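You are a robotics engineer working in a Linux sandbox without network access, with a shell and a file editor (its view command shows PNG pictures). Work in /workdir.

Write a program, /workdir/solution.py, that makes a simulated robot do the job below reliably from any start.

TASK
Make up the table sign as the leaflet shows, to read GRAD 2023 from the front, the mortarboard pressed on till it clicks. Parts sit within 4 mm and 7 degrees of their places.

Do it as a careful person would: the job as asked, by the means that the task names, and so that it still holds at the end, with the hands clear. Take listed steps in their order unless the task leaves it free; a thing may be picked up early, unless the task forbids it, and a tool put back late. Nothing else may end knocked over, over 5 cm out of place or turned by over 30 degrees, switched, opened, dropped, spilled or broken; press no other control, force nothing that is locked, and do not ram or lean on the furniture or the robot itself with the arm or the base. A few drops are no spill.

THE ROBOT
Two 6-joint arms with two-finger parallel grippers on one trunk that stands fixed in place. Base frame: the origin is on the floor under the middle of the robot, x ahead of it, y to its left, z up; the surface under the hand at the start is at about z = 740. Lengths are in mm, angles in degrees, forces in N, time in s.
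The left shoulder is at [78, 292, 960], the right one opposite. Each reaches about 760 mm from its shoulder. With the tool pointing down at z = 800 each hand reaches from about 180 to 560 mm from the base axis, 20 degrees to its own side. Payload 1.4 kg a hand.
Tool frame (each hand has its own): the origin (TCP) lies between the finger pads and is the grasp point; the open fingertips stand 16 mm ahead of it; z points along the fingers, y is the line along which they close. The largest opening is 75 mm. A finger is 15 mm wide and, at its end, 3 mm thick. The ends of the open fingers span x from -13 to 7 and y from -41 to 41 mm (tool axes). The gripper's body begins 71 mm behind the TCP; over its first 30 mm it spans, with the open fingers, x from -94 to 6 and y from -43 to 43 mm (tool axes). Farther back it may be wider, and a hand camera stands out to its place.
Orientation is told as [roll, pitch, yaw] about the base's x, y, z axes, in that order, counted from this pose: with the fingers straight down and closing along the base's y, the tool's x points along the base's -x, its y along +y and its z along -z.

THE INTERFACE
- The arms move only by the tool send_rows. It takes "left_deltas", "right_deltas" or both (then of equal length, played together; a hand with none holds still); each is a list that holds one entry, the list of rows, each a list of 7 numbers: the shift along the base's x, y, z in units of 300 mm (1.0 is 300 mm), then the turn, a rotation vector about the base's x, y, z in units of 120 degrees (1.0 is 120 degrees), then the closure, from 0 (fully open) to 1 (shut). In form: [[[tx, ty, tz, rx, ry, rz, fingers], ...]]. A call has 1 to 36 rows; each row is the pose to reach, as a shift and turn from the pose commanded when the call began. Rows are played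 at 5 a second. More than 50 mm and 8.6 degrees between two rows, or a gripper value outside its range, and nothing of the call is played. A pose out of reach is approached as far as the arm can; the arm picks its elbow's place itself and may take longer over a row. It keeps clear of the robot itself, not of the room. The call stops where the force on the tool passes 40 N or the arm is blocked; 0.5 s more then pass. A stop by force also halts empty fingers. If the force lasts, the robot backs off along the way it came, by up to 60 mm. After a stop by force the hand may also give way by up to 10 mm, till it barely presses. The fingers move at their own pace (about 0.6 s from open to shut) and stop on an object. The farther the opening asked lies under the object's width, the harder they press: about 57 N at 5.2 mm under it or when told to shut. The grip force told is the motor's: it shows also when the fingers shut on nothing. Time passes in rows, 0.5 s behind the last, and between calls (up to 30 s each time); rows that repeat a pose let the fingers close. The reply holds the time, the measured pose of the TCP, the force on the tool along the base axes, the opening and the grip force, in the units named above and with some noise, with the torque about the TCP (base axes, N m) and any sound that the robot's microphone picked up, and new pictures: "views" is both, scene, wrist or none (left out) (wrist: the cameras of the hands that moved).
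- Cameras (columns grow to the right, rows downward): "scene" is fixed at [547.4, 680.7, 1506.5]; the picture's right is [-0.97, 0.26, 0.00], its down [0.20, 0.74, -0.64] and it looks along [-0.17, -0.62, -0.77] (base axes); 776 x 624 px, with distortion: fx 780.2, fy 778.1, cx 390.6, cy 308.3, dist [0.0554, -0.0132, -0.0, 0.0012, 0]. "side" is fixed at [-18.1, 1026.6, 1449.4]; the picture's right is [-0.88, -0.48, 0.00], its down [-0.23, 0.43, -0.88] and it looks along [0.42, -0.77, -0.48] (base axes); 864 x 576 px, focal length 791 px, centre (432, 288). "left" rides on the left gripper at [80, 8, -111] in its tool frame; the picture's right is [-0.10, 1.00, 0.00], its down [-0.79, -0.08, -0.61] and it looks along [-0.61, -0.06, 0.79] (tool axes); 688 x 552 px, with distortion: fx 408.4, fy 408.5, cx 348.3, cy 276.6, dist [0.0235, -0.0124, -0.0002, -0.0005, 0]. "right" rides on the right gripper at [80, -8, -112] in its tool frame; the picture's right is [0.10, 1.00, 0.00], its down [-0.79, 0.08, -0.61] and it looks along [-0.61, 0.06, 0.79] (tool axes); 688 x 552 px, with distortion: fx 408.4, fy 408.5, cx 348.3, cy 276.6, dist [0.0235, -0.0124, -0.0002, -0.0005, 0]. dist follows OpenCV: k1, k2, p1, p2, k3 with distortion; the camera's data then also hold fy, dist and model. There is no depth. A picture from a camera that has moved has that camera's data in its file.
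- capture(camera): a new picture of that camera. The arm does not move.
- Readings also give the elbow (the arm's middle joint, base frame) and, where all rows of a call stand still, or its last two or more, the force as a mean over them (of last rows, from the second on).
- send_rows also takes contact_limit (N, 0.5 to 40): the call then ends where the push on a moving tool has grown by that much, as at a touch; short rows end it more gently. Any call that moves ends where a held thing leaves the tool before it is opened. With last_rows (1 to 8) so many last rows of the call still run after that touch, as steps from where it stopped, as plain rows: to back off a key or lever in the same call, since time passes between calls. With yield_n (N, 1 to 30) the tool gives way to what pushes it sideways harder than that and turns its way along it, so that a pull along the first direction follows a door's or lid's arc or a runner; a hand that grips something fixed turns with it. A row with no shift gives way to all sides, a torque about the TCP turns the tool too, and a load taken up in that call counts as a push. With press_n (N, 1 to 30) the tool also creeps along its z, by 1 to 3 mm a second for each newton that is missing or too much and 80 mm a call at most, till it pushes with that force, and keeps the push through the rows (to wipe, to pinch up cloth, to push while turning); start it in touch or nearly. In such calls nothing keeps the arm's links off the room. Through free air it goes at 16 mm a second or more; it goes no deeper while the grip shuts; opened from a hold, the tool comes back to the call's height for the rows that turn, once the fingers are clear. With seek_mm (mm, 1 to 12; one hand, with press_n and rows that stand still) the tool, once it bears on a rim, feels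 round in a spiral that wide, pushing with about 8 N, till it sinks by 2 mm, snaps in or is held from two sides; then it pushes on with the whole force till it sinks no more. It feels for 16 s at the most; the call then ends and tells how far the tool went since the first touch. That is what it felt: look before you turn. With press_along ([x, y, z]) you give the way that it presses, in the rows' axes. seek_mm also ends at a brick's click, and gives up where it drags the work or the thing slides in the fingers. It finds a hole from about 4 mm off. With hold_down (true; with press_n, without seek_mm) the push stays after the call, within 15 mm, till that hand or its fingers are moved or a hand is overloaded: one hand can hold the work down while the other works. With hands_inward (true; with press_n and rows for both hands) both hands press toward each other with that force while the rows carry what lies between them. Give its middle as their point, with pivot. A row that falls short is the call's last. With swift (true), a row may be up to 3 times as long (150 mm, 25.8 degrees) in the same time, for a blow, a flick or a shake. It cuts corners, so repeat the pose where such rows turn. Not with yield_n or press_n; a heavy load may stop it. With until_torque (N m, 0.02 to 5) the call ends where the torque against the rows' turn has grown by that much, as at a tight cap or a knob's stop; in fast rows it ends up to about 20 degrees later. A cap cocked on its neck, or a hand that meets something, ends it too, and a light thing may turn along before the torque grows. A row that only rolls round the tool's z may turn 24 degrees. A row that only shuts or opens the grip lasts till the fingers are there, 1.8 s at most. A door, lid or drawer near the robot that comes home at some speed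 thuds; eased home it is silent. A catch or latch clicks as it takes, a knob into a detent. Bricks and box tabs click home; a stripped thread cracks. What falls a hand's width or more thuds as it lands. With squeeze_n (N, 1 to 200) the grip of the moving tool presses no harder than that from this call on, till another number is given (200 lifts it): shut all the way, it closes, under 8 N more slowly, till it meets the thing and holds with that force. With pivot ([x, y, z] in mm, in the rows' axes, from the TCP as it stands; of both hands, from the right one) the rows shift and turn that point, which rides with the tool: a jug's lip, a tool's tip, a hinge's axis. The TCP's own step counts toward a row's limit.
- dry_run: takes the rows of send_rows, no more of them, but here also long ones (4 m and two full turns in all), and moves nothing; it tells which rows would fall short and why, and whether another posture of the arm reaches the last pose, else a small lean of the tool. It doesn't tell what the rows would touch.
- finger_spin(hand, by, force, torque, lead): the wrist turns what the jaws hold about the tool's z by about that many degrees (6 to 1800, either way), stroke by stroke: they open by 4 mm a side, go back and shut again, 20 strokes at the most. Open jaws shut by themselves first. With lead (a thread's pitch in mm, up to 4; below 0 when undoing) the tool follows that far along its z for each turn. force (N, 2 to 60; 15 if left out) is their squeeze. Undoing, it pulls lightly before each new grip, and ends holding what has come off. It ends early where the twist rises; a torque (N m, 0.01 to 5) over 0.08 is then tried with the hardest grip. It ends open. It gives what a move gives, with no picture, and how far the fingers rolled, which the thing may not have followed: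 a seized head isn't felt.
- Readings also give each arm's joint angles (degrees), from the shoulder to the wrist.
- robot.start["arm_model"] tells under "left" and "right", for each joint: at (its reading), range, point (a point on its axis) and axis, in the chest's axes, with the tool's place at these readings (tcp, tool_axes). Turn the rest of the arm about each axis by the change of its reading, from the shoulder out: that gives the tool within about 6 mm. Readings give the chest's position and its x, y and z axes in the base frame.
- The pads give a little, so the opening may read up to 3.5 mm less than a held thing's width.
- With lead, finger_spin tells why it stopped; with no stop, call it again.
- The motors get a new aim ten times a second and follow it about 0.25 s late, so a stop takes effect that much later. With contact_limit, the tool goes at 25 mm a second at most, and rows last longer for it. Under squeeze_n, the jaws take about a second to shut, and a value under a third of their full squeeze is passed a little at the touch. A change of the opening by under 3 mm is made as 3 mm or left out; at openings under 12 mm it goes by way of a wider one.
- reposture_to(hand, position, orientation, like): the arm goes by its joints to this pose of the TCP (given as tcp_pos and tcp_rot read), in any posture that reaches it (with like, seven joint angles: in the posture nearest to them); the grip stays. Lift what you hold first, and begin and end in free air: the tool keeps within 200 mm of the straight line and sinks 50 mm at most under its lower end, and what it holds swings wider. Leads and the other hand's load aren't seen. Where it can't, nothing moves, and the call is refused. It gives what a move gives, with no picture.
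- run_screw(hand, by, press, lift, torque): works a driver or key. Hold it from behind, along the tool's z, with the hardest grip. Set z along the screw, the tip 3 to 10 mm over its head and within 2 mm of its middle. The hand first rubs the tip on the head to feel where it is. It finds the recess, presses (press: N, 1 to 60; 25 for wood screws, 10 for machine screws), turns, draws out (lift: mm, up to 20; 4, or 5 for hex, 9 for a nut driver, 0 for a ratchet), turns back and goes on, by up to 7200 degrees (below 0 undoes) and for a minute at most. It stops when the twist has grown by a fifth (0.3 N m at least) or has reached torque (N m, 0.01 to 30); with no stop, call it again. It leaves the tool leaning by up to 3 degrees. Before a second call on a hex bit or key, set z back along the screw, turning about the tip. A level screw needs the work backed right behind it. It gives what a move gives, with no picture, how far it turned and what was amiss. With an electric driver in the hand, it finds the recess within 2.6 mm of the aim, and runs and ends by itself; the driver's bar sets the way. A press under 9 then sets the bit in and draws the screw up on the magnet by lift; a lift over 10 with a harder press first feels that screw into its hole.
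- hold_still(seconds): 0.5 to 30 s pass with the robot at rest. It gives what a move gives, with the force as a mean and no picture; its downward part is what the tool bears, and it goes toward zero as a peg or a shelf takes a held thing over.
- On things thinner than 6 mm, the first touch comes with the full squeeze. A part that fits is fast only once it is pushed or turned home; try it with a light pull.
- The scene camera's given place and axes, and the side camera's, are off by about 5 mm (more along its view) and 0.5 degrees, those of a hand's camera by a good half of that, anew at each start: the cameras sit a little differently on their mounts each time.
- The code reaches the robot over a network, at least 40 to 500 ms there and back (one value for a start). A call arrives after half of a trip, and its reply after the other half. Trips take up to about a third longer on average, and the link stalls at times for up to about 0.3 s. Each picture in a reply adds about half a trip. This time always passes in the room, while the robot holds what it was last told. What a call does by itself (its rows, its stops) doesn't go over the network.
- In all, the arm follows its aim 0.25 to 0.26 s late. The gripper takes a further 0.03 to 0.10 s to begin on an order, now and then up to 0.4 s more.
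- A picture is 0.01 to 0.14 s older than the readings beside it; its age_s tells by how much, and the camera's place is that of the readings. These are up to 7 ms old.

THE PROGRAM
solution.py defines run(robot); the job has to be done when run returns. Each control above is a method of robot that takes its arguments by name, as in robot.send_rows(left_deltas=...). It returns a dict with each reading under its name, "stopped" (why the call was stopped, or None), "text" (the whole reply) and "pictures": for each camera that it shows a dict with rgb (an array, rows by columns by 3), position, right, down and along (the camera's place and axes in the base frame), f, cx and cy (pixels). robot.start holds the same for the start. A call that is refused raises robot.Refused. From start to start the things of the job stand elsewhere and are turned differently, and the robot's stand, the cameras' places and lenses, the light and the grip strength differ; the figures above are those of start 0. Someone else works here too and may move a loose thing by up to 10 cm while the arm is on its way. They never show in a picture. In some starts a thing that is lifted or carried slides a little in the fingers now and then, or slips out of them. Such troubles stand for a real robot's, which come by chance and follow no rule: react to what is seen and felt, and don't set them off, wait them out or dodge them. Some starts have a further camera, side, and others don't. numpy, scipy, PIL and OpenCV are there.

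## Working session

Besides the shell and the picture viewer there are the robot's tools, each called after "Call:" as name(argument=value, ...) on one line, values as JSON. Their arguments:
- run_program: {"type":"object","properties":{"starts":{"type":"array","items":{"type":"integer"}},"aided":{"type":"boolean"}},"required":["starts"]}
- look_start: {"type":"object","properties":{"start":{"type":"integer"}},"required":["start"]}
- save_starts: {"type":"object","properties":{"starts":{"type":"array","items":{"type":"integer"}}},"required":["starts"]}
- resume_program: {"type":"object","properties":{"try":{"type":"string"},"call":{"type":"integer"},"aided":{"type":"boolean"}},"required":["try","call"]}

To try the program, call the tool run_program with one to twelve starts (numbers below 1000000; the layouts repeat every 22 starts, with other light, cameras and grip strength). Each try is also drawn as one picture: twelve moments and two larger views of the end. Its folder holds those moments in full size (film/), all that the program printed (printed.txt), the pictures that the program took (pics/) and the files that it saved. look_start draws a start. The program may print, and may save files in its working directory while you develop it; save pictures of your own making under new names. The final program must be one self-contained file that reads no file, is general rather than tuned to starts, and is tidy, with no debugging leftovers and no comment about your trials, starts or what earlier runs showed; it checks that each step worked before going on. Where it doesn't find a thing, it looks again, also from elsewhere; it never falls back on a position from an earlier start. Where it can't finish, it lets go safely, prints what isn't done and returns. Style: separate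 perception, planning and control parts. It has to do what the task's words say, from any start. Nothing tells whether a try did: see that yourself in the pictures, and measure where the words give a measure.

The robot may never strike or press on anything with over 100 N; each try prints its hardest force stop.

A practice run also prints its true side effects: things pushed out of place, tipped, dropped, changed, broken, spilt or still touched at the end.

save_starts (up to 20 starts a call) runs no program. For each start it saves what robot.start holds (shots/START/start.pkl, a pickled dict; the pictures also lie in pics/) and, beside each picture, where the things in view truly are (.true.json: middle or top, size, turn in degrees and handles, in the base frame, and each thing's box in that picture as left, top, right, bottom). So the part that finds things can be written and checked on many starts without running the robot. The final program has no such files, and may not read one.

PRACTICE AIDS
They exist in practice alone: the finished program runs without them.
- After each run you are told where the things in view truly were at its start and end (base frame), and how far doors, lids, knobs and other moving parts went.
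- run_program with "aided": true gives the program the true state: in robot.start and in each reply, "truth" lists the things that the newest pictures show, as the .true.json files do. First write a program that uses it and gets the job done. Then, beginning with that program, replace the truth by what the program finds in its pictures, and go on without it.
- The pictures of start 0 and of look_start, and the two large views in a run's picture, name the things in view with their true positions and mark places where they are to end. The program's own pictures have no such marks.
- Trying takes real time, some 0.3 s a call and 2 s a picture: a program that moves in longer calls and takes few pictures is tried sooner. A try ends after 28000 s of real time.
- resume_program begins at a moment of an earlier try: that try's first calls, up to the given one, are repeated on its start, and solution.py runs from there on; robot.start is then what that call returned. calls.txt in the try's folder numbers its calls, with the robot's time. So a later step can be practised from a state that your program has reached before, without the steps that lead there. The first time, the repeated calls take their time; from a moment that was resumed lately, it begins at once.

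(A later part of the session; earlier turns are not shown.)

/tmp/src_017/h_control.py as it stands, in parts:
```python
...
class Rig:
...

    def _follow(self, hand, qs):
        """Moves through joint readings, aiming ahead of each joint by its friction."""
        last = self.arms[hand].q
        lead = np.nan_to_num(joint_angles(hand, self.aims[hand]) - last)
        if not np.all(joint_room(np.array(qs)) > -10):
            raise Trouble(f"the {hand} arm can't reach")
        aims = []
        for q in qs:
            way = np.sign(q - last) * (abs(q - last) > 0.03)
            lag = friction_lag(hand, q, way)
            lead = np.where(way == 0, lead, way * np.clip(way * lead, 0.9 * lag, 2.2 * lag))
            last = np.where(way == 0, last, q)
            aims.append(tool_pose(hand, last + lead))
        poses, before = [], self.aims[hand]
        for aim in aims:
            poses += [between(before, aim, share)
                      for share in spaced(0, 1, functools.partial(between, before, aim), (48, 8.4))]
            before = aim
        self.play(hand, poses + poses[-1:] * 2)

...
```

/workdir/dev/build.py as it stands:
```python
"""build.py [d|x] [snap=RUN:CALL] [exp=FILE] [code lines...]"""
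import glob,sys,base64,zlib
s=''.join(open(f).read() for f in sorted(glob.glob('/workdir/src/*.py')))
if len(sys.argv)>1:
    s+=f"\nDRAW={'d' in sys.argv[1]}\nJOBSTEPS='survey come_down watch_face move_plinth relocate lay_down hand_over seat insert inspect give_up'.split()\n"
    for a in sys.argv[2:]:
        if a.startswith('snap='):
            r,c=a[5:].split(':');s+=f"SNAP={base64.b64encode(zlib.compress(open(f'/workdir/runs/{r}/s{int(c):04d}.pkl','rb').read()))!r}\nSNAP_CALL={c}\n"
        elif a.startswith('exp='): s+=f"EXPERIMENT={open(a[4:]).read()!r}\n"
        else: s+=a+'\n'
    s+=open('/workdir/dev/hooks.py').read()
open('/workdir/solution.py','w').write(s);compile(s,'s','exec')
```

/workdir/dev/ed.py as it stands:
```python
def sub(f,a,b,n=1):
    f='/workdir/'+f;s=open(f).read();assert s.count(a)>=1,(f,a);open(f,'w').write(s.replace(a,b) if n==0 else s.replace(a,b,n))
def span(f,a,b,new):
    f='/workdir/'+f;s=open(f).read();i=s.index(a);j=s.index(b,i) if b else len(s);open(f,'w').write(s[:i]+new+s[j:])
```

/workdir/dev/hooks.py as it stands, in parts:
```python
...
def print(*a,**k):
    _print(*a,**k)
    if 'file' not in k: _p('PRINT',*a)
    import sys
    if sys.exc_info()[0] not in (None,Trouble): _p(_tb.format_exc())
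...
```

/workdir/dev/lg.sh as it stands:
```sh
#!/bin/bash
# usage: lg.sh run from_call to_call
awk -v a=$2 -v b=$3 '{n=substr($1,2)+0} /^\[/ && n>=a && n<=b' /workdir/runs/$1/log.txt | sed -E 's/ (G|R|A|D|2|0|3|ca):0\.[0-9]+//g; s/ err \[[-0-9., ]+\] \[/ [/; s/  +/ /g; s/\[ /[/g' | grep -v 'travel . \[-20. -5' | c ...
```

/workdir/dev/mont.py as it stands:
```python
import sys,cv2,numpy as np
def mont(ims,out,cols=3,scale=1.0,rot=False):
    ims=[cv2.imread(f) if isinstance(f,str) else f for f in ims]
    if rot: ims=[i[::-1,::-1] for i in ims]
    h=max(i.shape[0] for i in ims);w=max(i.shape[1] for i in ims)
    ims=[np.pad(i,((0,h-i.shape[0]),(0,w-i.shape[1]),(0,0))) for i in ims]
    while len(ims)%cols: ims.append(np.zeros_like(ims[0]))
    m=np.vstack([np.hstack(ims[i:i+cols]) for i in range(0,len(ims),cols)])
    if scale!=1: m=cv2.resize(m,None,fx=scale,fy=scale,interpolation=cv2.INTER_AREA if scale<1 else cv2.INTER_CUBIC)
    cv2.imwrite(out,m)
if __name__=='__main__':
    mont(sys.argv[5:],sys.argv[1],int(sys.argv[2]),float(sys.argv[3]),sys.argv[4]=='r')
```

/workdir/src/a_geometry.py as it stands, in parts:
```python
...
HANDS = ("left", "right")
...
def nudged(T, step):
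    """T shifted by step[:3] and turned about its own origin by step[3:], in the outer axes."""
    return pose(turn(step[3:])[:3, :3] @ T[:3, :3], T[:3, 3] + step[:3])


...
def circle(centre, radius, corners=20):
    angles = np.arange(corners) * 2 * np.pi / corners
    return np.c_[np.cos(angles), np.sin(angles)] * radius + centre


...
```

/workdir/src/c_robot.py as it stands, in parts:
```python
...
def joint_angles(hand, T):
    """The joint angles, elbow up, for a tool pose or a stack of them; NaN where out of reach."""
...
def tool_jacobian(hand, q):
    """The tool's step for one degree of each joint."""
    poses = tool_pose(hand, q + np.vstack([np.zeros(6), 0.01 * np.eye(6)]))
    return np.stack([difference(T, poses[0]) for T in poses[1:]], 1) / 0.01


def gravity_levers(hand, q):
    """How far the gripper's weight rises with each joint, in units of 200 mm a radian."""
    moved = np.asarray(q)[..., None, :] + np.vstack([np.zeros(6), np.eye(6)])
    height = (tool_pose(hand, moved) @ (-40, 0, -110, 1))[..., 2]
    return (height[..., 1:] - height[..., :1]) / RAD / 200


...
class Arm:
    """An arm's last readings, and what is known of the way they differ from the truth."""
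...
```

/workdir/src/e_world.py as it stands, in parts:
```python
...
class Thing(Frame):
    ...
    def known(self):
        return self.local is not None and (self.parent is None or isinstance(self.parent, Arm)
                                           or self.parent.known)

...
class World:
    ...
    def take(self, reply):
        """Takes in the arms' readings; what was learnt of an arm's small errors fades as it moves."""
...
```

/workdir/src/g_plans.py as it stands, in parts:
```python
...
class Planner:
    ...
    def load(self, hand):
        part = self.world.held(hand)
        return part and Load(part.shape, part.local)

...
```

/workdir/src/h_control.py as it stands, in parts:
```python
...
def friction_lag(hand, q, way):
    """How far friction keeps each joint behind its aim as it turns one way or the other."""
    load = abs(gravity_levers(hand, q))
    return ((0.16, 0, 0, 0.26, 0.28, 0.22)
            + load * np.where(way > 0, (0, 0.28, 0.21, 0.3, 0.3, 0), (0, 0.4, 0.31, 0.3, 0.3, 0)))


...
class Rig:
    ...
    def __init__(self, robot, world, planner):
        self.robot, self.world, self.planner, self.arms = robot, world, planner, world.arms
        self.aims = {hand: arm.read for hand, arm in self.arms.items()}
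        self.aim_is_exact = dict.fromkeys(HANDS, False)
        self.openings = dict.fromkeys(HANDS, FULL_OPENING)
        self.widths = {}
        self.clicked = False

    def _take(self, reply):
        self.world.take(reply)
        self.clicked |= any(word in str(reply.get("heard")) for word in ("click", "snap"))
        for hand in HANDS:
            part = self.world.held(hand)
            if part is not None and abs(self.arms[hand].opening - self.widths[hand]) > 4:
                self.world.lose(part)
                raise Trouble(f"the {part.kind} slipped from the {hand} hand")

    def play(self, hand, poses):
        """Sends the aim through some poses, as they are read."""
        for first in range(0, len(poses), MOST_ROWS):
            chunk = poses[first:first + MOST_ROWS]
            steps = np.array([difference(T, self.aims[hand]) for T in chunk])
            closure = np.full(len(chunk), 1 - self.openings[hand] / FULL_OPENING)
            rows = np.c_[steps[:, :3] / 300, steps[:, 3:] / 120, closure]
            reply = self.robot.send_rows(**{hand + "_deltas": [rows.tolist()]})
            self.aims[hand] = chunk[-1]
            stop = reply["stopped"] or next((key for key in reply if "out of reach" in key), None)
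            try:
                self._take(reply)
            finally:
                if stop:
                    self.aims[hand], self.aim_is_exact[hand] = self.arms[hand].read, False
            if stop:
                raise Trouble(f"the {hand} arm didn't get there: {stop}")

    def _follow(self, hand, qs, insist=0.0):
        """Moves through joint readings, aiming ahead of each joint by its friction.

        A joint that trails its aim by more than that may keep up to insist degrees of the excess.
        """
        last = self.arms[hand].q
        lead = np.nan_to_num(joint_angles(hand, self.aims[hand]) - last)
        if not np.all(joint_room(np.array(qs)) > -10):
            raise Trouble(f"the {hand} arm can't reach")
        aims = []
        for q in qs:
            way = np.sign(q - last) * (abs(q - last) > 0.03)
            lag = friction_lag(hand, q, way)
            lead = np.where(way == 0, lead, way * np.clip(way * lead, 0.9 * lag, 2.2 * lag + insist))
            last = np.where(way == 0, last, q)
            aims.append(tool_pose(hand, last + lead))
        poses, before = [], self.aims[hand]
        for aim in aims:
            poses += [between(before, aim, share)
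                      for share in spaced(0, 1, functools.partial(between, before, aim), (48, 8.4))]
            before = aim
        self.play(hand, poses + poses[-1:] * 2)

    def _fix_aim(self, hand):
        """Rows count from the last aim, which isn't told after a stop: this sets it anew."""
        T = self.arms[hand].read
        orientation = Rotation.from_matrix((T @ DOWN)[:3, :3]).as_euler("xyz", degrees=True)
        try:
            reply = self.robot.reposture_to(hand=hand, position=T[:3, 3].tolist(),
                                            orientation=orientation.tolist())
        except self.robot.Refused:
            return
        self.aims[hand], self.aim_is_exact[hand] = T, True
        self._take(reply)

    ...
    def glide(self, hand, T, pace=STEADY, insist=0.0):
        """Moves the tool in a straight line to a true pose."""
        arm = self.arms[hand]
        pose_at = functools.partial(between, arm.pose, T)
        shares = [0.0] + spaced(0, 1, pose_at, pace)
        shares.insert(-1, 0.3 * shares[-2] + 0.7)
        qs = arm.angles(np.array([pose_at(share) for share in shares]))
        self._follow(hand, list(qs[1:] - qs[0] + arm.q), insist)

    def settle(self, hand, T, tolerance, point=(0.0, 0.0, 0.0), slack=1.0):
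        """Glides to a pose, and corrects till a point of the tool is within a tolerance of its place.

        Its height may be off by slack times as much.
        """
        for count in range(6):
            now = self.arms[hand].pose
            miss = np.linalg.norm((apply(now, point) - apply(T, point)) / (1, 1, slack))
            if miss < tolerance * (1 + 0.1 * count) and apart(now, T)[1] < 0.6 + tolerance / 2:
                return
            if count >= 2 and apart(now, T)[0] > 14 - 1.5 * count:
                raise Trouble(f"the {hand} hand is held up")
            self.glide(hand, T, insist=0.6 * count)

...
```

```bash
cd /workdir; dev/lg.sh 021_start47 500 565 190
```

```text
[500 907] travel l [25. 28. 112. 12. 91. 3.] [444.2 126. 817.2]
[501 910] glide l 52.0 err [-1.5 0.3 -1.4 -0.4 0.4 0. ] F [0.4 -0.7 2.1] w 53.1
[503 913] glide l 55.0 err [1.4 -0.1 -1.7 -0. 0. 0.2] F [0. -0.3 -1.7] w 74.9
[504 913] pic 219 left ca*:0.94 pl:0.91 cap[458.5 120. 751.8]@-20 0.1s
[504 913] SURVEY
[506 918] pic 220 scene pl:0.83 0.1s
[507 918] pic 221 left 0.1s
[508 918] pic 222 right pl:0.81 0.1s
[508 918] COME_DOWN cap left x[0, 0, 16]z[-0.0, -0.0, -1.0]c+0o64 m61
[509 923] travel l [30. 47. 75. 61. 89. -82.] [460.7 120.1 820.5]
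[510 923] pic 223 scene pl:0.79 0.1s
[511 923] pic 224 left ca*:0.95 pl:0.97 cap[458.9 120.3 751.9]@-20 0.1s
[512 926] glide l 34.4 err [2.9 -1.5 1.4 -0.3 -0.1 0.1] F [-0.4 0.6 1.5] w 64.0
[513 926] pic 225 left ca*:0.95 cap[458.9 120.3 751.9]@-20 0.1s
[514 928] glide l 3.8 err [3.1 -2. 0.7 -0.4 -0.2 -0. ] F [2. -0.9 -0.2] w 64.0
[515 929] glide l 3.7 err [1.2 -0.1 -0.5 -0.1 -0.4 0.1] F [2. -0.6 -0.7] w 64.0
[516 931] glide l 19.5 err [2.2 -1.9 -0.4 -0.4 -0. -0.2] F [-0.2 0.3 0.5] w 64.0
[517 932] glide l 2.9 err [-0.4 -0.2 -1.9 -0.1 0.4 -0.2] F [0.2 -0.1 -0.4] w 64.0
[518 934] glide l 2.0 err [-1. 0.1 -2.5 -0. 0.4 0.1] F [1.6 -0.1 -1.3] w 64.0
[519 936] glide l 2.7 err [-1.2 1.1 -2.1 0.4 0.2 -0.3] F [1.7 -1. -1. ] w 64.0
[520 937] glide l 2.7 err [2.6 -3. 5.3 -0.6 -0.4 -0.3] F [-0.5 0.8 -0.9] w 64.0
[520 937] PRINT Trouble: the left hand is held up
[520 937] SURVEY
[522 942] pic 226 scene pl:0.82 0.1s
[523 942] pic 227 left 0.0s
[524 942] pic 228 right pl:0.82 0.1s
[524 942] COME_DOWN cap left x[0, 0, 16]z[-0.0, -0.0, -1.0]c+0o64 m61
[525 947] travel l [29. 47. 75. 61. 89. -82.] [461.9 119.5 821.4]
[526 947] pic 229 scene pl:0.83 0.1s
[527 947] pic 230 left ca*:0.95 pl:0.95 cap[458.9 120.3 751.9]@-20 0.1s
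[528 950] glide l 35.6 err [2.9 -1.2 0.4 -0.4 -0.1 0.4] F [-0.3 1. 1.3] w 64.0
[529 950] pic 231 left ca*:0.94 cap[458.9 120.4 751.9]@-20 0.0s
[530 952] glide l 3.3 err [2.7 -1.1 -0.2 -0. -0.2 -0.3] F [-0.2 -0.2 -1.5] w 64.0
[531 953] glide l 2.9 err [0.6 -1.4 -1.4 -0.3 0.1 -0. ] F [2.9 -0.8 -0.7] w 64.0
[532 955] glide l 18.7 err [2.8 -1.9 1.8 -0.5 -0.5 -0. ] F [0.1 -0.5 1.1] w 64.0
[533 956] glide l 3.8 err [-1.6 1. -2.5 0.3 0.7 -0. ] F [0.1 -0.6 -0.2] w 64.0
[534 958] glide l 3.2 err [-2.8 1.7 -4.1 0.4 0.8 -0. ] F [1.5 0.3 -0.8] w 64.0
[535 960] glide l 5.3 err [5. -3.5 3. -0.4 -0.9 0.2] F [0.7 -0.5 -2. ] w 64.0
[536 961] glide l 6.8 err [-0.6 -1.2 1.7 -0.1 0.1 0.1] F [1.8 -1.3 -1.6] w 64.0
[537 963] grip l 54.0 52.8 True moved [-0.4 0.3 0. -0.2 0.1 -0. ]
[538 965] glide l 55.0 err [1.7 1.6 -1.7 0.2 0.2 0.2] F [0.1 -0.4 -1.6] w 52.8
[539 965] pic 232 left ca*:0.90 pl:0.93 capheld[-0.1 0.1 0.3 0.2 -0.4 0.3] 0.1s
[539 965] SEAT cap 8
[540 971] travel l [31. 30. 97. 57. 89. 67.] [345.5 78.4 855.9]
[541 971] pic 233 left pl*:0.86 ca*:0.88 capseat[-1.9 -4.7 48.1 -0.9 0.6 0.1] 0.1s
[541 971] WATCH_FACE right cap
[542 975] travel r [10. 15. 109. 54. 44. 32.] [330. -113.7 949.1]
[542 975] INSERT cap 8 
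[543 975] pic 234 right pl*:0.96 ca*:0.84 capseat[-1.8 -4.6 48.3 -0.9 0.5 0. ] 0.1s
[544 975] pic 235 left pl*:0.88 ca*:0.88 capseat[-1.8 -4.5 48.3 -0.9 0.5 0. ] 0.1s
[545 978] glide l 29.1 err [1.9 -1.1 0.6 0. -0.2 0.2] F [-0.2 0.7 1.1] w 52.8
[546 980] glide l 2.3 err [1.1 -0.4 -0.2 0.1 -0.1 0.1] F [0.4 -1.3 -0.2] w 52.8
[547 980] pic 236 left ca*:0.87 | MISS capseat[-1. -0.6 19.4 -0.1 0. 0.1] 0.1s
[548 981] glide l 2.6 err [-0.2 -0.7 -1.4 -0.2 0.1 -0. ] F [-1. -0.3 0.8] w 52.8
[549 983] glide l 11.1 err [0.3 -0.5 0.6 -0.3 0.3 0.1] F [0.3 -0.5 1.3] w 52.8
[550 985] glide l 5.1 err [0.7 0. 2.3 -0.1 0.2 0.1] F [0.4 0.4 3.7] w 52.8
[553 992] press l (array([1.5, 0.1, 26.7]), (10, 15, 20, 25, 30, 35)) {} moved [0.1 0.3 -1.5 0.1 -0.1 0.2] F [-1.6 0.7 1.9]
[555 996] glide l 55.0 err [0.7 0.3 -2.8 0.3 0.2 -0. ] F [0.4 0.4 -1.8] w 64.0
[556 996] pic 237 right pl*:0.96 | MISS capseat[-0. -0. 0. 0. 0. 0.] 0.1s
[557 996] pic 238 left pl*:0.79 ca*:0.89 capseat[-0.1 -0.1 0.1 -0.6 0.5 -0. ] 0.1s
[557 996] SURVEY
[560 1004] pic 239 scene pl:0.85 0.0s
[561 1004] pic 240 left 0.0s
[562 1004] pic 241 right pl:0.81 0.1s
[562 1004] PRINT The sign is made up.
```

```bash
cd /workdir; cat > dev/t_j.py <<'E'
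exec(open('/workdir/dev/lib.py').read())
R,hand,t0,t1=sys.argv[1],sys.argv[2],float(sys.argv[3]),float(sys.argv[4])
a=Arm(hand);prev=None
for n,k,r,aims in pickle.load(open(f'runs/{R}/moves.pkl','rb')):
    a.take(r)
    if t0<=r['clock']<=t1+1 and hand+'_deltas' in k:
        row=np.array(k[hand+'_deltas'][0][-1]);aim=joint_angles(hand,nudged(aims[hand],np.r_[row[:3]*300,row[3:6]*120]))
        print(round(r['clock']),'dq',(a.q-prev).round(2),'daim',(aim-joint_angles(hand,aims[hand])).round(2),'lead',(aim-a.q).round(2))
    prev=a.q
print(friction_lag(hand,prev,np.ones(6)),friction_lag(hand,prev,-np.ones(6)))
E
python3 dev/t_j.py 021_start47 left 923 962
```

```text
923 dq [ 49.28  52.62 -25.15 -17.12  -1.44 -61.85] daim [ 49.79  53.93 -24.8  -18.11  -1.08 -61.91] lead [ 0.29  0.3   0.15 -0.36  0.29 -0.57]
926 dq [ 0.2   3.3   2.05 -5.5   0.33 -0.08] daim [ 0.3   3.23  3.06 -5.88  0.56  0.06] lead [ 0.39  0.23  1.15 -0.74  0.52 -0.44]
928 dq [-0.02 -0.07  0.11 -0.13  0.02 -0.12] daim [ 0.   -1.4   0.46 -0.25  0.26 -0.05] lead [ 0.41 -1.1   1.51 -0.86  0.76 -0.36]
929 dq [ 0.04 -0.46  1.19 -0.79  0.3   0.16] daim [ 0.04 -0.4   0.6  -0.26  0.24  0.6 ] lead [ 0.41 -1.04  0.92 -0.33  0.69  0.08]
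931 dq [ 0.02  2.65  0.1  -2.51 -0.42 -0.31] daim [ 0.01  3.74  0.38 -2.59 -1.02 -0.35] lead [ 0.4   0.05  1.19 -0.42  0.1   0.03]
932 dq [ 0.02 -0.01  0.44  0.09  0.13  0.02] daim [ 0.04 -1.2   0.61 -0.07  0.51  0.41] lead [ 0.41 -1.13  1.36 -0.57  0.48  0.42]
934 dq [-0.   -0.05  0.15 -0.1  -0.02  0.3 ] daim [ 0.03 -0.38  0.27 -0.19  0.23  0.22] lead [ 0.45 -1.46  1.48 -0.66  0.73  0.34]
936 dq [ 0.1  -0.2   0.33 -0.15  0.53 -0.26] daim [ 0.03 -0.37  0.12 -0.06  0.24 -0.59] lead [ 0.38 -1.63  1.27 -0.56  0.45  0.02]
937 dq [-0.28 -0.63 -0.84  0.47 -0.57 -0.  ] daim [-0.57 -0.21 -1.78  0.86 -0.99  0.38] lead [ 0.09 -1.21  0.33 -0.18  0.03  0.39]
942 dq [-49.25 -57.56  21.83  25.49   1.55  62.47] daim [-49.68 -56.95  21.8   26.31   1.59  61.91] lead [-0.34 -0.6   0.3   0.64  0.06 -0.17]
947 dq [ 49.15  53.2  -25.93 -16.58  -1.84 -62.09] daim [ 49.79  53.94 -25.54 -17.85  -1.61 -62.29] lead [ 0.3   0.13  0.69 -0.63  0.29 -0.37]
950 dq [ 0.14  3.18  2.75 -5.99  0.31  0.06] daim [ 0.26  3.19  3.48 -6.17  0.6  -0.15] lead [ 0.42  0.13  1.41 -0.81  0.58 -0.58]
952 dq [ 0.16 -0.08  0.16 -0.01  0.42 -0.52] daim [ 0.1  -1.31 -0.04  0.15  0.32 -0.09] lead [ 0.35 -1.1   1.22 -0.66  0.48 -0.16]
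953 dq [-0.06 -0.11  0.4  -0.15 -0.44  0.31] daim [ 0.   -0.41  0.6  -0.06 -0.84  0.68] lead [ 0.41 -1.39  1.42 -0.57  0.08  0.21]
955 dq [-0.03  1.84  0.97 -3.29  0.17 -0.01] daim [ 0.    3.75  0.38 -3.06  0.51  0.03] lead [ 0.44  0.51  0.83 -0.34  0.42  0.26]
956 dq [ 0.09  0.65 -0.06  0.84  0.09 -0.02] daim [0.03 0.08 0.36 0.8  0.16 0.04] lead [ 0.39 -0.05  1.25 -0.39  0.49  0.32]
958 dq [ 0.   -0.12  0.46 -0.34 -0.    0.  ] daim [ 0.03 -1.27  0.42 -0.64  0.04  0.06] lead [ 0.42 -1.21  1.22 -0.69  0.53  0.37]
960 dq [ 0.15 -0.45 -1.   -0.45  0.16  0.37] daim [ 0.03 -0.55 -1.55 -0.3   0.04  0.05] lead [ 0.3  -1.31  0.67 -0.54  0.41  0.05]
961 dq [-0.29 -0.21  0.73  0.56 -0.26 -0.12] daim [-0.56 -0.07  0.97  0.93 -0.77 -0.55] lead [ 0.04 -1.16  0.91 -0.17 -0.1  -0.38]
963 dq [-0.08 -0.15  0.25 -0.13 -0.19 -0.09] daim [0. 0. 0. 0. 0. 0.] lead [ 0.12 -1.01  0.66 -0.04  0.09 -0.28]
[0.16 0.34 0.27 0.28 0.28 0.22] [0.16 0.48 0.41 0.28 0.28 0.22]
```

```bash
cd /workdir; cat > dev/t_bias.py <<'E'
exec(open('/workdir/dev/lib.py').read())
import glob
D={}
for R in sorted(glob.glob('runs/01[67]*'))+sorted(glob.glob('runs/02[2-9]*')):
    ms=pickle.load(open(R+'/moves.pkl','rb'))
    for hand in HANDS:
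        a=Arm(hand);prev=None;rows=[]
        for n,k,r,aims in ms:
            a.take(r)
            if hand+'_deltas' in k and not r['stopped'] and prev is not None:
                rs=np.array(k[hand+'_deltas'][0]);P=[joint_angles(hand,nudged(aims[hand],np.r_[row[:3]*300,row[3:6]*120])) for row in rs[[max(len(rs)-5,0),-1]]]
                aim=P[1];dq=a.q-prev;last=P[1]-(P[0] if len(rs)>5 else joint_angles(hand,aims[hand]))
                if np.isfinite(aim).all() and abs(a.force).max()<6 and abs(rs[-1]-rs[-3]).max()<1e-9:
                    rows.append(np.r_[a.q,dq,aim-a.q,gravity_levers(hand,a.q),last,len(rs)])
            prev=a.q
        D[R[5:],hand]=np.array(rows)
pickle.dump(D,open('/tmp/bias.pkl','wb'))
for (R,hand),X_ in D.items():
    if len(X_)<40: continue
    q,dq,lead,g,last=X_[:,:30].reshape(-1,5,6).transpose(1,0,2);s=''
    for j in (0,1,2,3,4):
        m=(abs(dq[:,j])>.25)&(dq[:,j]*last[:,j]>0)&(abs(lead[:,j])<3);w=np.sign(dq[m,j])
        A=np.c_[g[m,j],w,w*abs(g[m,j])] if j else np.c_[w*0+1,w];c=np.linalg.lstsq(A,lead[m,j],rcond=None)[0]
        s+=f' | {c.round(2)} {np.std(lead[m,j]-A@c):.2f}'
    print(R,hand[0],s)
print(np.median(abs(g),0))
E
python3 dev/t_bias.py
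```

```text
Traceback (most recent call last):
  File "/workdir/dev/t_bias.py", line 13, in <module>
    if np.isfinite(aim).all() and abs(a.force).max()<6 and abs(rs[-1]-rs[-3]).max()<1e-9:
                                                                      ~~^^^^
IndexError: index -3 is out of bounds for axis 0 with size 1
```

```bash
cd /workdir; sed -i 's/and abs(rs\[-1\]-rs\[-3\])/and len(rs)>2 and abs(rs[-1]-rs[-3])/' dev/t_bias.py; python3 dev/t_bias.py
```

```text
016_start47 l  | [-0.    0.18] 0.14 | [0.03 0.03 0.31] 0.30 | [0.06 0.01 0.27] 0.35 | [0.26 0.13 0.81] 0.36 | [1.08 0.19 0.99] 0.18
016_start47 r  | [0.02 0.2 ] 0.23 | [ 0.07 -0.13  0.41] 0.19 | [0.01 0.09 0.2 ] 0.29 | [ 0.7   0.34 -0.06] 0.30 | [1.38 0.19 0.48] 0.16
016_start49 l  | [0.08 0.19] 0.18 | [0.04 0.01 0.37] 0.22 | [0.09 0.   0.32] 0.29 | [0.12 0.24 0.35] 0.47 | [0.87 0.19 0.67] 0.29
016_start49 r  | [-0.06  0.26] 0.15 | [ 0.1  -0.12  0.41] 0.19 | [0.01 0.16 0.1 ] 0.25 | [0.41 0.15 0.46] 0.29 | [0.75 0.26 0.89] 0.19
016_start50 l  | [-0.05  0.21] 0.10 | [ 0.07 -0.07  0.4 ] 0.21 | [-0.01  0.09  0.21] 0.25 | [0.75 0.26 0.19] 0.30 | [0.64 0.28 1.2 ] 0.17
016_start50 r  | [0.02 0.2 ] 0.11 | [0.02 0.01 0.33] 0.27 | [ 0.11  0.43 -0.05] 0.27 | [0.14 0.27 0.52] 0.30 | [0.64 0.26 0.55] 0.19
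016_start51 l  | [0.03 0.13] 0.15 | [0.03 0.16 0.25] 0.23 | [0.13 0.22 0.07] 0.31 | [-0.12  0.12  0.84] 0.29 | [ 1.23  0.38 -0.32] 0.16
016_start51 r  | [0.03 0.21] 0.13 | [0.06 0.23 0.23] 0.31 | [0.06 0.12 0.17] 0.31 | [0.16 0.28 0.4 ] 0.36 | [0.62 0.15 0.7 ] 0.16
017_start52 l  | [-0.    0.21] 0.17 | [ 0.09 -0.15  0.46] 0.20 | [ 0.    0.45 -0.04] 0.26 | [0.14 0.34 0.08] 0.29 | [0.67 0.19 0.62] 0.16
017_start52 r  | [0.09 0.2 ] 0.30 | [0.01 0.03 0.35] 0.28 | [0.11 0.   0.24] 0.33 | [0.04 0.14 0.68] 0.32 | [0.71 0.16 1.02] 0.15
017_start54 l  | [0.07 0.15] 0.18 | [ 0.01 -0.23  0.45] 0.25 | [0.2  0.02 0.26] 0.43 | [-0.36  0.17  0.56] 0.41 | [1.01 0.3  0.05] 0.17
017_start54 r  | [0.05 0.13] 0.17 | [-0.01  0.07  0.3 ] 0.23 | [ 0.18 -0.11  0.33] 0.36 | [-0.08  0.19  0.39] 0.30 | [0.52 0.24 0.31] 0.21
017_start55 l  | [-0.15  0.22] 0.15 | [ 0.19 -0.12  0.4 ] 0.29 | [-0.09  0.07  0.21] 0.37 | [0.86 0.29 0.05] 0.36 | [1.57 0.07 1.98] 0.25
017_start55 r  | [-0.03  0.19] 0.21 | [ 0.06 -0.21  0.47] 0.21 | [0.02 0.2  0.11] 0.26 | [0.11 0.27 0.36] 0.29 | [0.54 0.25 0.68] 0.17
017_start56 l  | [0.04 0.21] 0.13 | [ 0.07 -0.11  0.44] 0.15 | [0.08 0.26 0.1 ] 0.19 | [0.33 0.3  0.05] 0.22 | [0.02 0.23 1.43] 0.16
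017_start56 r  | [-0.    0.19] 0.10 | [ 0.04 -0.19  0.45] 0.25 | [ 0.03 -0.03  0.28] 0.32 | [0.21 0.28 0.09] 0.37 | [ 6.4   0.23 -4.69] 0.11
017_start57 l  | [-0.09  0.17] 0.13 | [0.02 0.1  0.26] 0.20 | [ 0.02  0.51 -0.15] 0.35 | [0.42 0.16 0.28] 0.22 | [-5.99  0.21  8.05] 0.12
017_start57 r  | [0.02 0.16] 0.16 | [ 0.1  -0.06  0.4 ] 0.22 | [-0.   -0.65  0.68] 0.29 | [ 0.68  0.33 -0.25] 0.29 | [0.58 0.25 0.88] 0.13
017_start58 l  | [-0.01  0.21] 0.11 | [0.09 0.03 0.36] 0.21 | [-0.02  0.33  0.02] 0.29 | [0.38 0.18 0.33] 0.34 | [-1.    0.22  2.54] 0.14
017_start58 r  | [0.04 0.22] 0.18 | [-0.01  0.12  0.29] 0.25 | [0.11 0.04 0.25] 0.26 | [0.32 0.24 0.09] 0.27 | [1.03 0.23 0.74] 0.16
017_start59 l  | [-0.08  0.26] 0.14 | [ 0.04 -0.03  0.37] 0.25 | [ 0.06 -0.03  0.33] 0.27 | [0.4  0.25 0.41] 0.32 | [0.85 0.21 1.61] 0.19
017_start59 r  | [0.06 0.21] 0.32 | [ 0.04 -0.08  0.39] 0.21 | [ 0.11 -0.15  0.44] 0.32 | [-0.16  0.28  0.48] 0.31 | [1.81 0.25 0.1 ] 0.21
017_start60 l  | [0.01 0.24] 0.13 | [-0.01  0.12  0.3 ] 0.23 | [0.12 0.09 0.18] 0.36 | [-0.    0.08  0.71] 0.32 | [0.2  0.25 1.59] 0.16
017_start60 r  | [-0.04  0.15] 0.15 | [0.04 0.04 0.32] 0.26 | [0.02 0.07 0.2 ] 0.28 | [0.42 0.26 0.17] 0.29 | [0.98 0.23 1.2 ] 0.18
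017_start61 l  | [-0.04  0.22] 0.16 | [ 0.07 -0.11  0.42] 0.25 | [ 0.05 -0.17  0.35] 0.39 | [0.42 0.22 0.11] 0.36 | [0.52 0.2  0.66] 0.17
017_start61 r  | [0.07 0.16] 0.19 | [0.01 0.32 0.14] 0.41 | [ 0.03  0.63 -0.28] 0.34 | [0.62 0.22 0.38] 0.28 | [0.78 0.24 0.89] 0.16
017_start62 l  | [0.   0.16] 0.10 | [ 0.03 -0.09  0.38] 0.15 | [ 0.07  0.88 -0.37] 0.18 | [0.26 0.26 0.19] 0.18 | [-0.27  0.17  2.33] 0.14
017_start62 r  | [0.01 0.27] 0.34 | [ 0.04 -0.02  0.34] 0.16 | [0.07 0.3  0.02] 0.18 | [-0.46  0.22  0.67] 0.20 | [-4.3   0.17  7.04] 0.14
017_start63 l  | [-0.01  0.22] 0.34 | [ 0.05 -0.14  0.44] 0.25 | [0.04 0.06 0.18] 0.33 | [0.08 0.13 0.38] 0.42 | [1.03 0.15 1.03] 0.17
017_start63 r  | [0.1 0.2] 0.23 | [0.17 0.09 0.31] 0.55 | [-0.17  0.58 -0.22] 0.59 | [0.66 0.32 0.1 ] 0.42 | [0.48 0.27 0.05] 0.28
017_start64 l  | [-0.    0.19] 0.22 | [ 0.06 -0.13  0.45] 0.20 | [0.03 0.03 0.22] 0.25 | [-0.33  0.22  0.58] 0.25 | [-2.73  0.15  5.33] 0.14
017_start64 r  | [0.01 0.27] 0.16 | [ 0.07 -0.06  0.4 ] 0.16 | [-0.03  0.08  0.22] 0.24 | [0.63 0.29 0.18] 0.23 | [-1.36  0.28  2.75] 0.15
[0.   1.38 1.31 0.06 0.01 0.  ]
```

```bash
cd /workdir; cat > dev/t_bias2.py <<'E'
exec(open('/workdir/dev/lib.py').read())
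D=pickle.load(open('/tmp/bias.pkl','rb'))
im=np.full((1200,1500,3),255,np.uint8)
for j,row in ((1,0),(2,1),(3,2)):
  for (R,hand),X_ in D.items():
    q,dq,lead,g,last=X_[:,:30].reshape(-1,5,6).transpose(1,0,2)
    m=(abs(dq[:,j])>.25)&(dq[:,j]*last[:,j]>0)&(abs(lead[:,j])<3)
    for col,(x,lo,hi) in enumerate(((q[:,1],-20,90),(q[:,2],30,160),(np.log10(abs(dq[:,j])+1e-3),-.7,2))):
        for xx,l,w in zip(x[m],lead[m,j],dq[m,j]):
            cv2.circle(im,(int(500*col+490*(xx-lo)/(hi-lo)),int(400*row+200-90*l)),1,(0,0,255) if w>0 else (255,0,0),-1)
  for k in (-1,0,1): cv2.line(im,(0,400*row+200-90*k),(1500,400*row+200-90*k),(150,150,150))
cv2.imwrite('/tmp/m.png',im)
E
python3 dev/t_bias2.py
```

```text
(no output)
```

View /tmp/m.png

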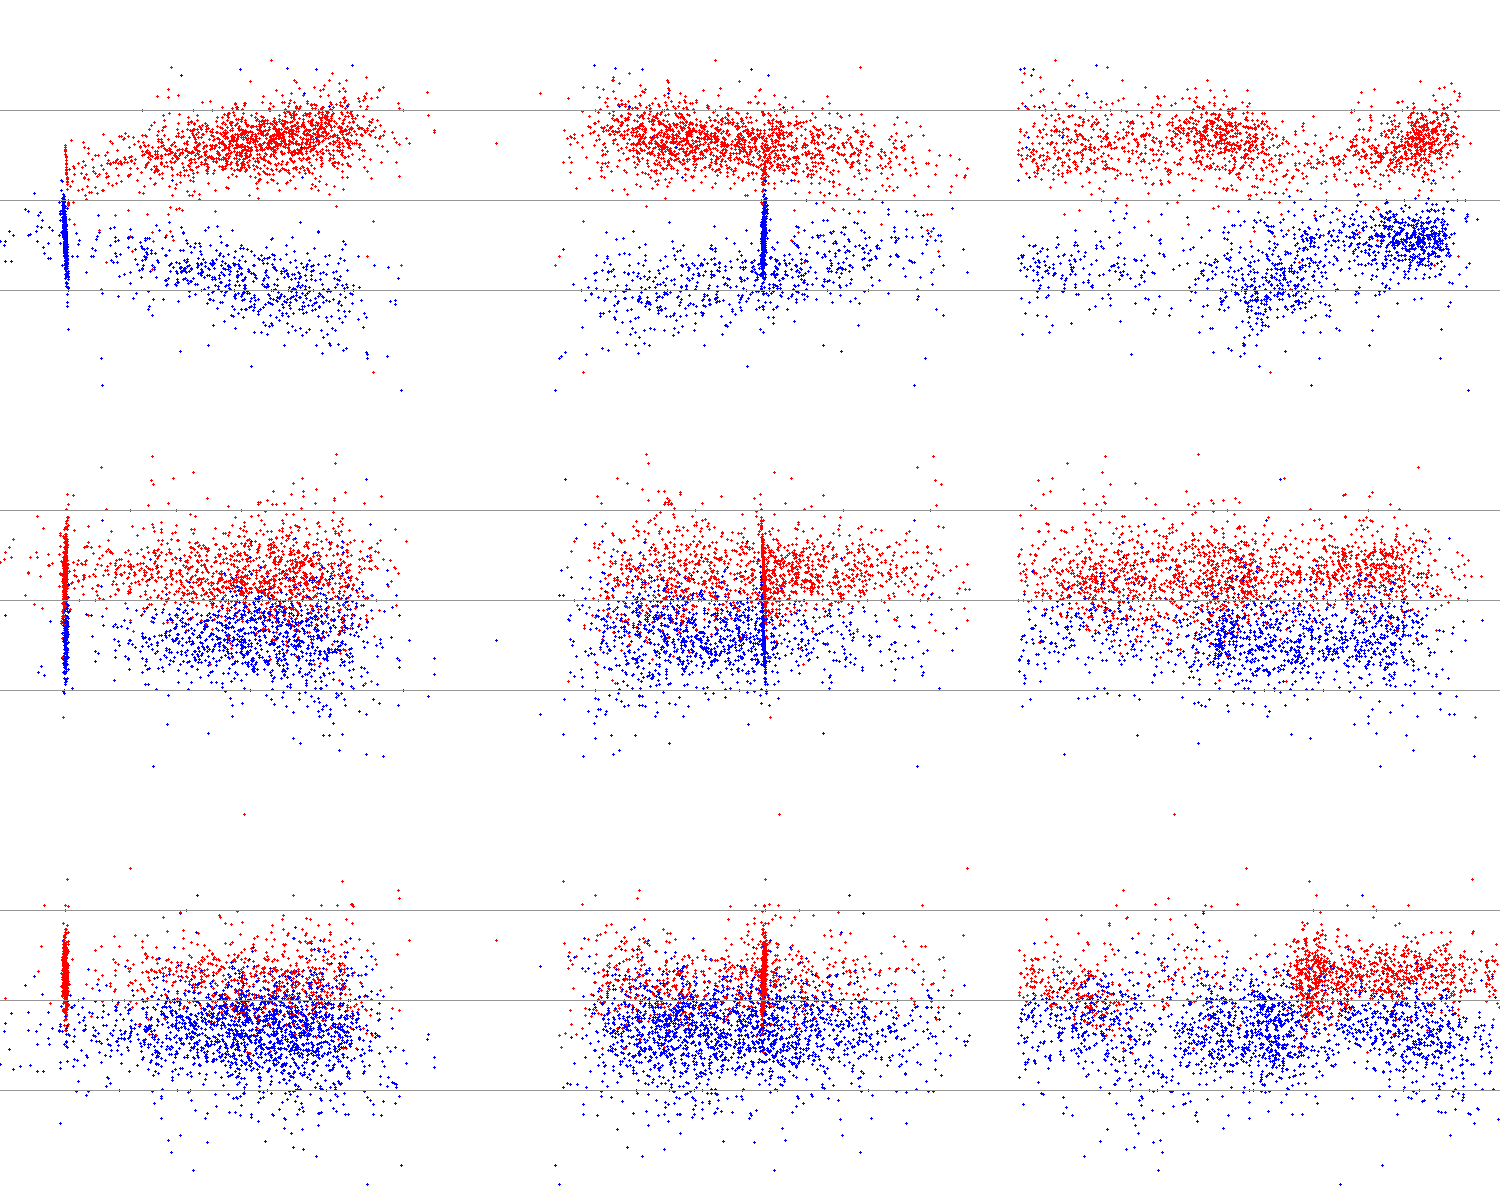

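```bash
cd /workdir; cat > dev/t_bias3.py <<'E'
exec(open('/workdir/dev/lib.py').read())
import glob
for R in sys.argv[1:]:
    ms=pickle.load(open('runs/'+R+'/moves.pkl','rb'))
    for hand in HANDS:
        a=Arm(hand);prev=None;A=[];b=[];n0=0
        def flush(tag):
            global A,b
            if len(b)>60:
                A_,b_=np.array(A),np.array(b);c=np.linalg.lstsq(A_,b_,rcond=None)[0]
                print(R,hand[0],tag,len(b),c.round(1),f'{b_.std():.2f} -> {(b_-A_@c).std():.2f}')
            A=[];b=[]
        for n,k,r,aims in ms:
            a.take(r)
            if r['stopped']: flush('stop')
            if hand+'_deltas' in k and not r['stopped'] and prev is not None:
                rs=np.array(k[hand+'_deltas'][0]);P=[joint_angles(hand,nudged(aims[hand],np.r_[row[:3]*300,row[3:6]*120])) for row in rs[[max(len(rs)-5,0),-1]]]
                aim=P[1];dq=a.q-prev;last=P[1]-(P[0] if len(rs)>5 else joint_angles(hand,aims[hand]))
                if np.isfinite(aim).all() and abs(a.force).max()<6 and len(rs)>2 and abs(rs[-1]-rs[-3]).max()<1e-9:
                    Ji=np.linalg.inv(tool_jacobian(hand,a.q));w=np.sign(dq);res=aim-a.q-w*friction_lag(hand,a.q,w)
                    for j in range(6):
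                        if abs(dq[j])>.25 and dq[j]*last[j]>0 and abs(res[j])<2.5: A.append(Ji[j]);b.append(res[j])
            prev=a.q
        flush('end')
E
python3 dev/t_bias3.py 017_start63 017_start55 021_start47 016_start47 017_start52 017_start54 017_start61
```

```text
017_start63 l stop 350 [ 0.2  0.3 -0.2  0.  -0.  -0. ] 0.33 -> 0.32
017_start63 l end 165 [ 0.5 -0.4 -0.  -0.2 -0.   0.1] 0.27 -> 0.26
017_start63 r stop 394 [-0.2  0.2 -0.3  0.1 -0.  -0. ] 0.30 -> 0.29
017_start63 r end 301 [-2.6  0.8  1.3 -0.2 -0.  -0.2] 0.60 -> 0.42
017_start55 l end 530 [-0.2  0.2  1.2 -0.2 -0.2 -0.2] 0.37 -> 0.30
017_start55 r end 523 [ 0.1 -0.3 -0.4  0.   0.   0. ] 0.25 -> 0.24
021_start47 l end 212 [-1.8 -0.1  1.   0.1 -0.1 -0.2] 0.44 -> 0.26
016_start47 l stop 447 [ 0.2 -0.1 -0.1 -0.1 -0.   0. ] 0.29 -> 0.28
016_start47 r stop 428 [ 0.2  0.1 -0.3  0.1 -0.1 -0. ] 0.26 -> 0.25
017_start52 l end 538 [ 0.   0.   0.  -0.  -0.1 -0. ] 0.24 -> 0.23
017_start52 r end 516 [ 0.5  0.3  0.1  0.  -0.1  0. ] 0.30 -> 0.29
017_start54 l end 434 [ 0.5 -0.6  0.3 -0.  -0.  -0. ] 0.34 -> 0.32
017_start54 r end 534 [ 0.4  0.8  0.   0.1 -0.   0. ] 0.30 -> 0.27
017_start61 l end 508 [ 0.5  0.   0.2 -0.1 -0.1  0. ] 0.30 -> 0.30
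017_start61 r end 450 [-0.1  0.4 -0.2  0.1  0.  -0. ] 0.31 -> 0.30
```

```bash
cd /workdir; cat > /tmp/e5.py <<'E'
exec(open('/workdir/dev/ed.py').read())
sub('src/h_control.py','''    def _follow(self, hand, qs, insist=0.0):
        """Moves through joint readings, aiming ahead of each joint by its friction.

        A joint that trails its aim by more than that may keep up to insist degrees of the excess.
        """
''','''    def _follow(self, hand, qs):
        """Moves through joint readings, aiming ahead of each joint by its friction."""
''')
sub('src/h_control.py','2.2 * lag + insist))','2.2 * lag))')
sub('src/h_control.py',', insist=0.0):','):')
sub('src/h_control.py',', insist)',')')
sub('src/h_control.py',', insist=0.6 * count)',')')
sub('src/h_control.py','''        self.aims = {hand: arm.read for hand, arm in self.arms.items()}
        self.aim_is_exact = dict.fromkeys(HANDS, False)
        self.openings''','''        self._guess_aims()
        self.openings''')
sub('src/h_control.py','''    def _take(self, reply):''','''    def _guess_aims(self):
        """Rows count from the last aim. At the start and after a stop, that is only roughly known."""
        self.aims = {hand: arm.read for hand, arm in self.arms.items()}
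        self.aim_is_exact = dict.fromkeys(HANDS, False)

    def _take(self, reply):''')
sub('src/h_control.py','''                    self.aims[hand], self.aim_is_exact[hand] = self.arms[hand].read, False
''','''                    self._guess_aims()
''')
sub('src/h_control.py','''"""Rows count from the last aim, which isn't told after a stop: this sets it anew."""''','''"""Sets a hand's aim outright, to the pose that it has."""''')
E
python3 /tmp/e5.py; grep -n insist src/*; python3 dev/build.py d
```

```text
(no output)
```

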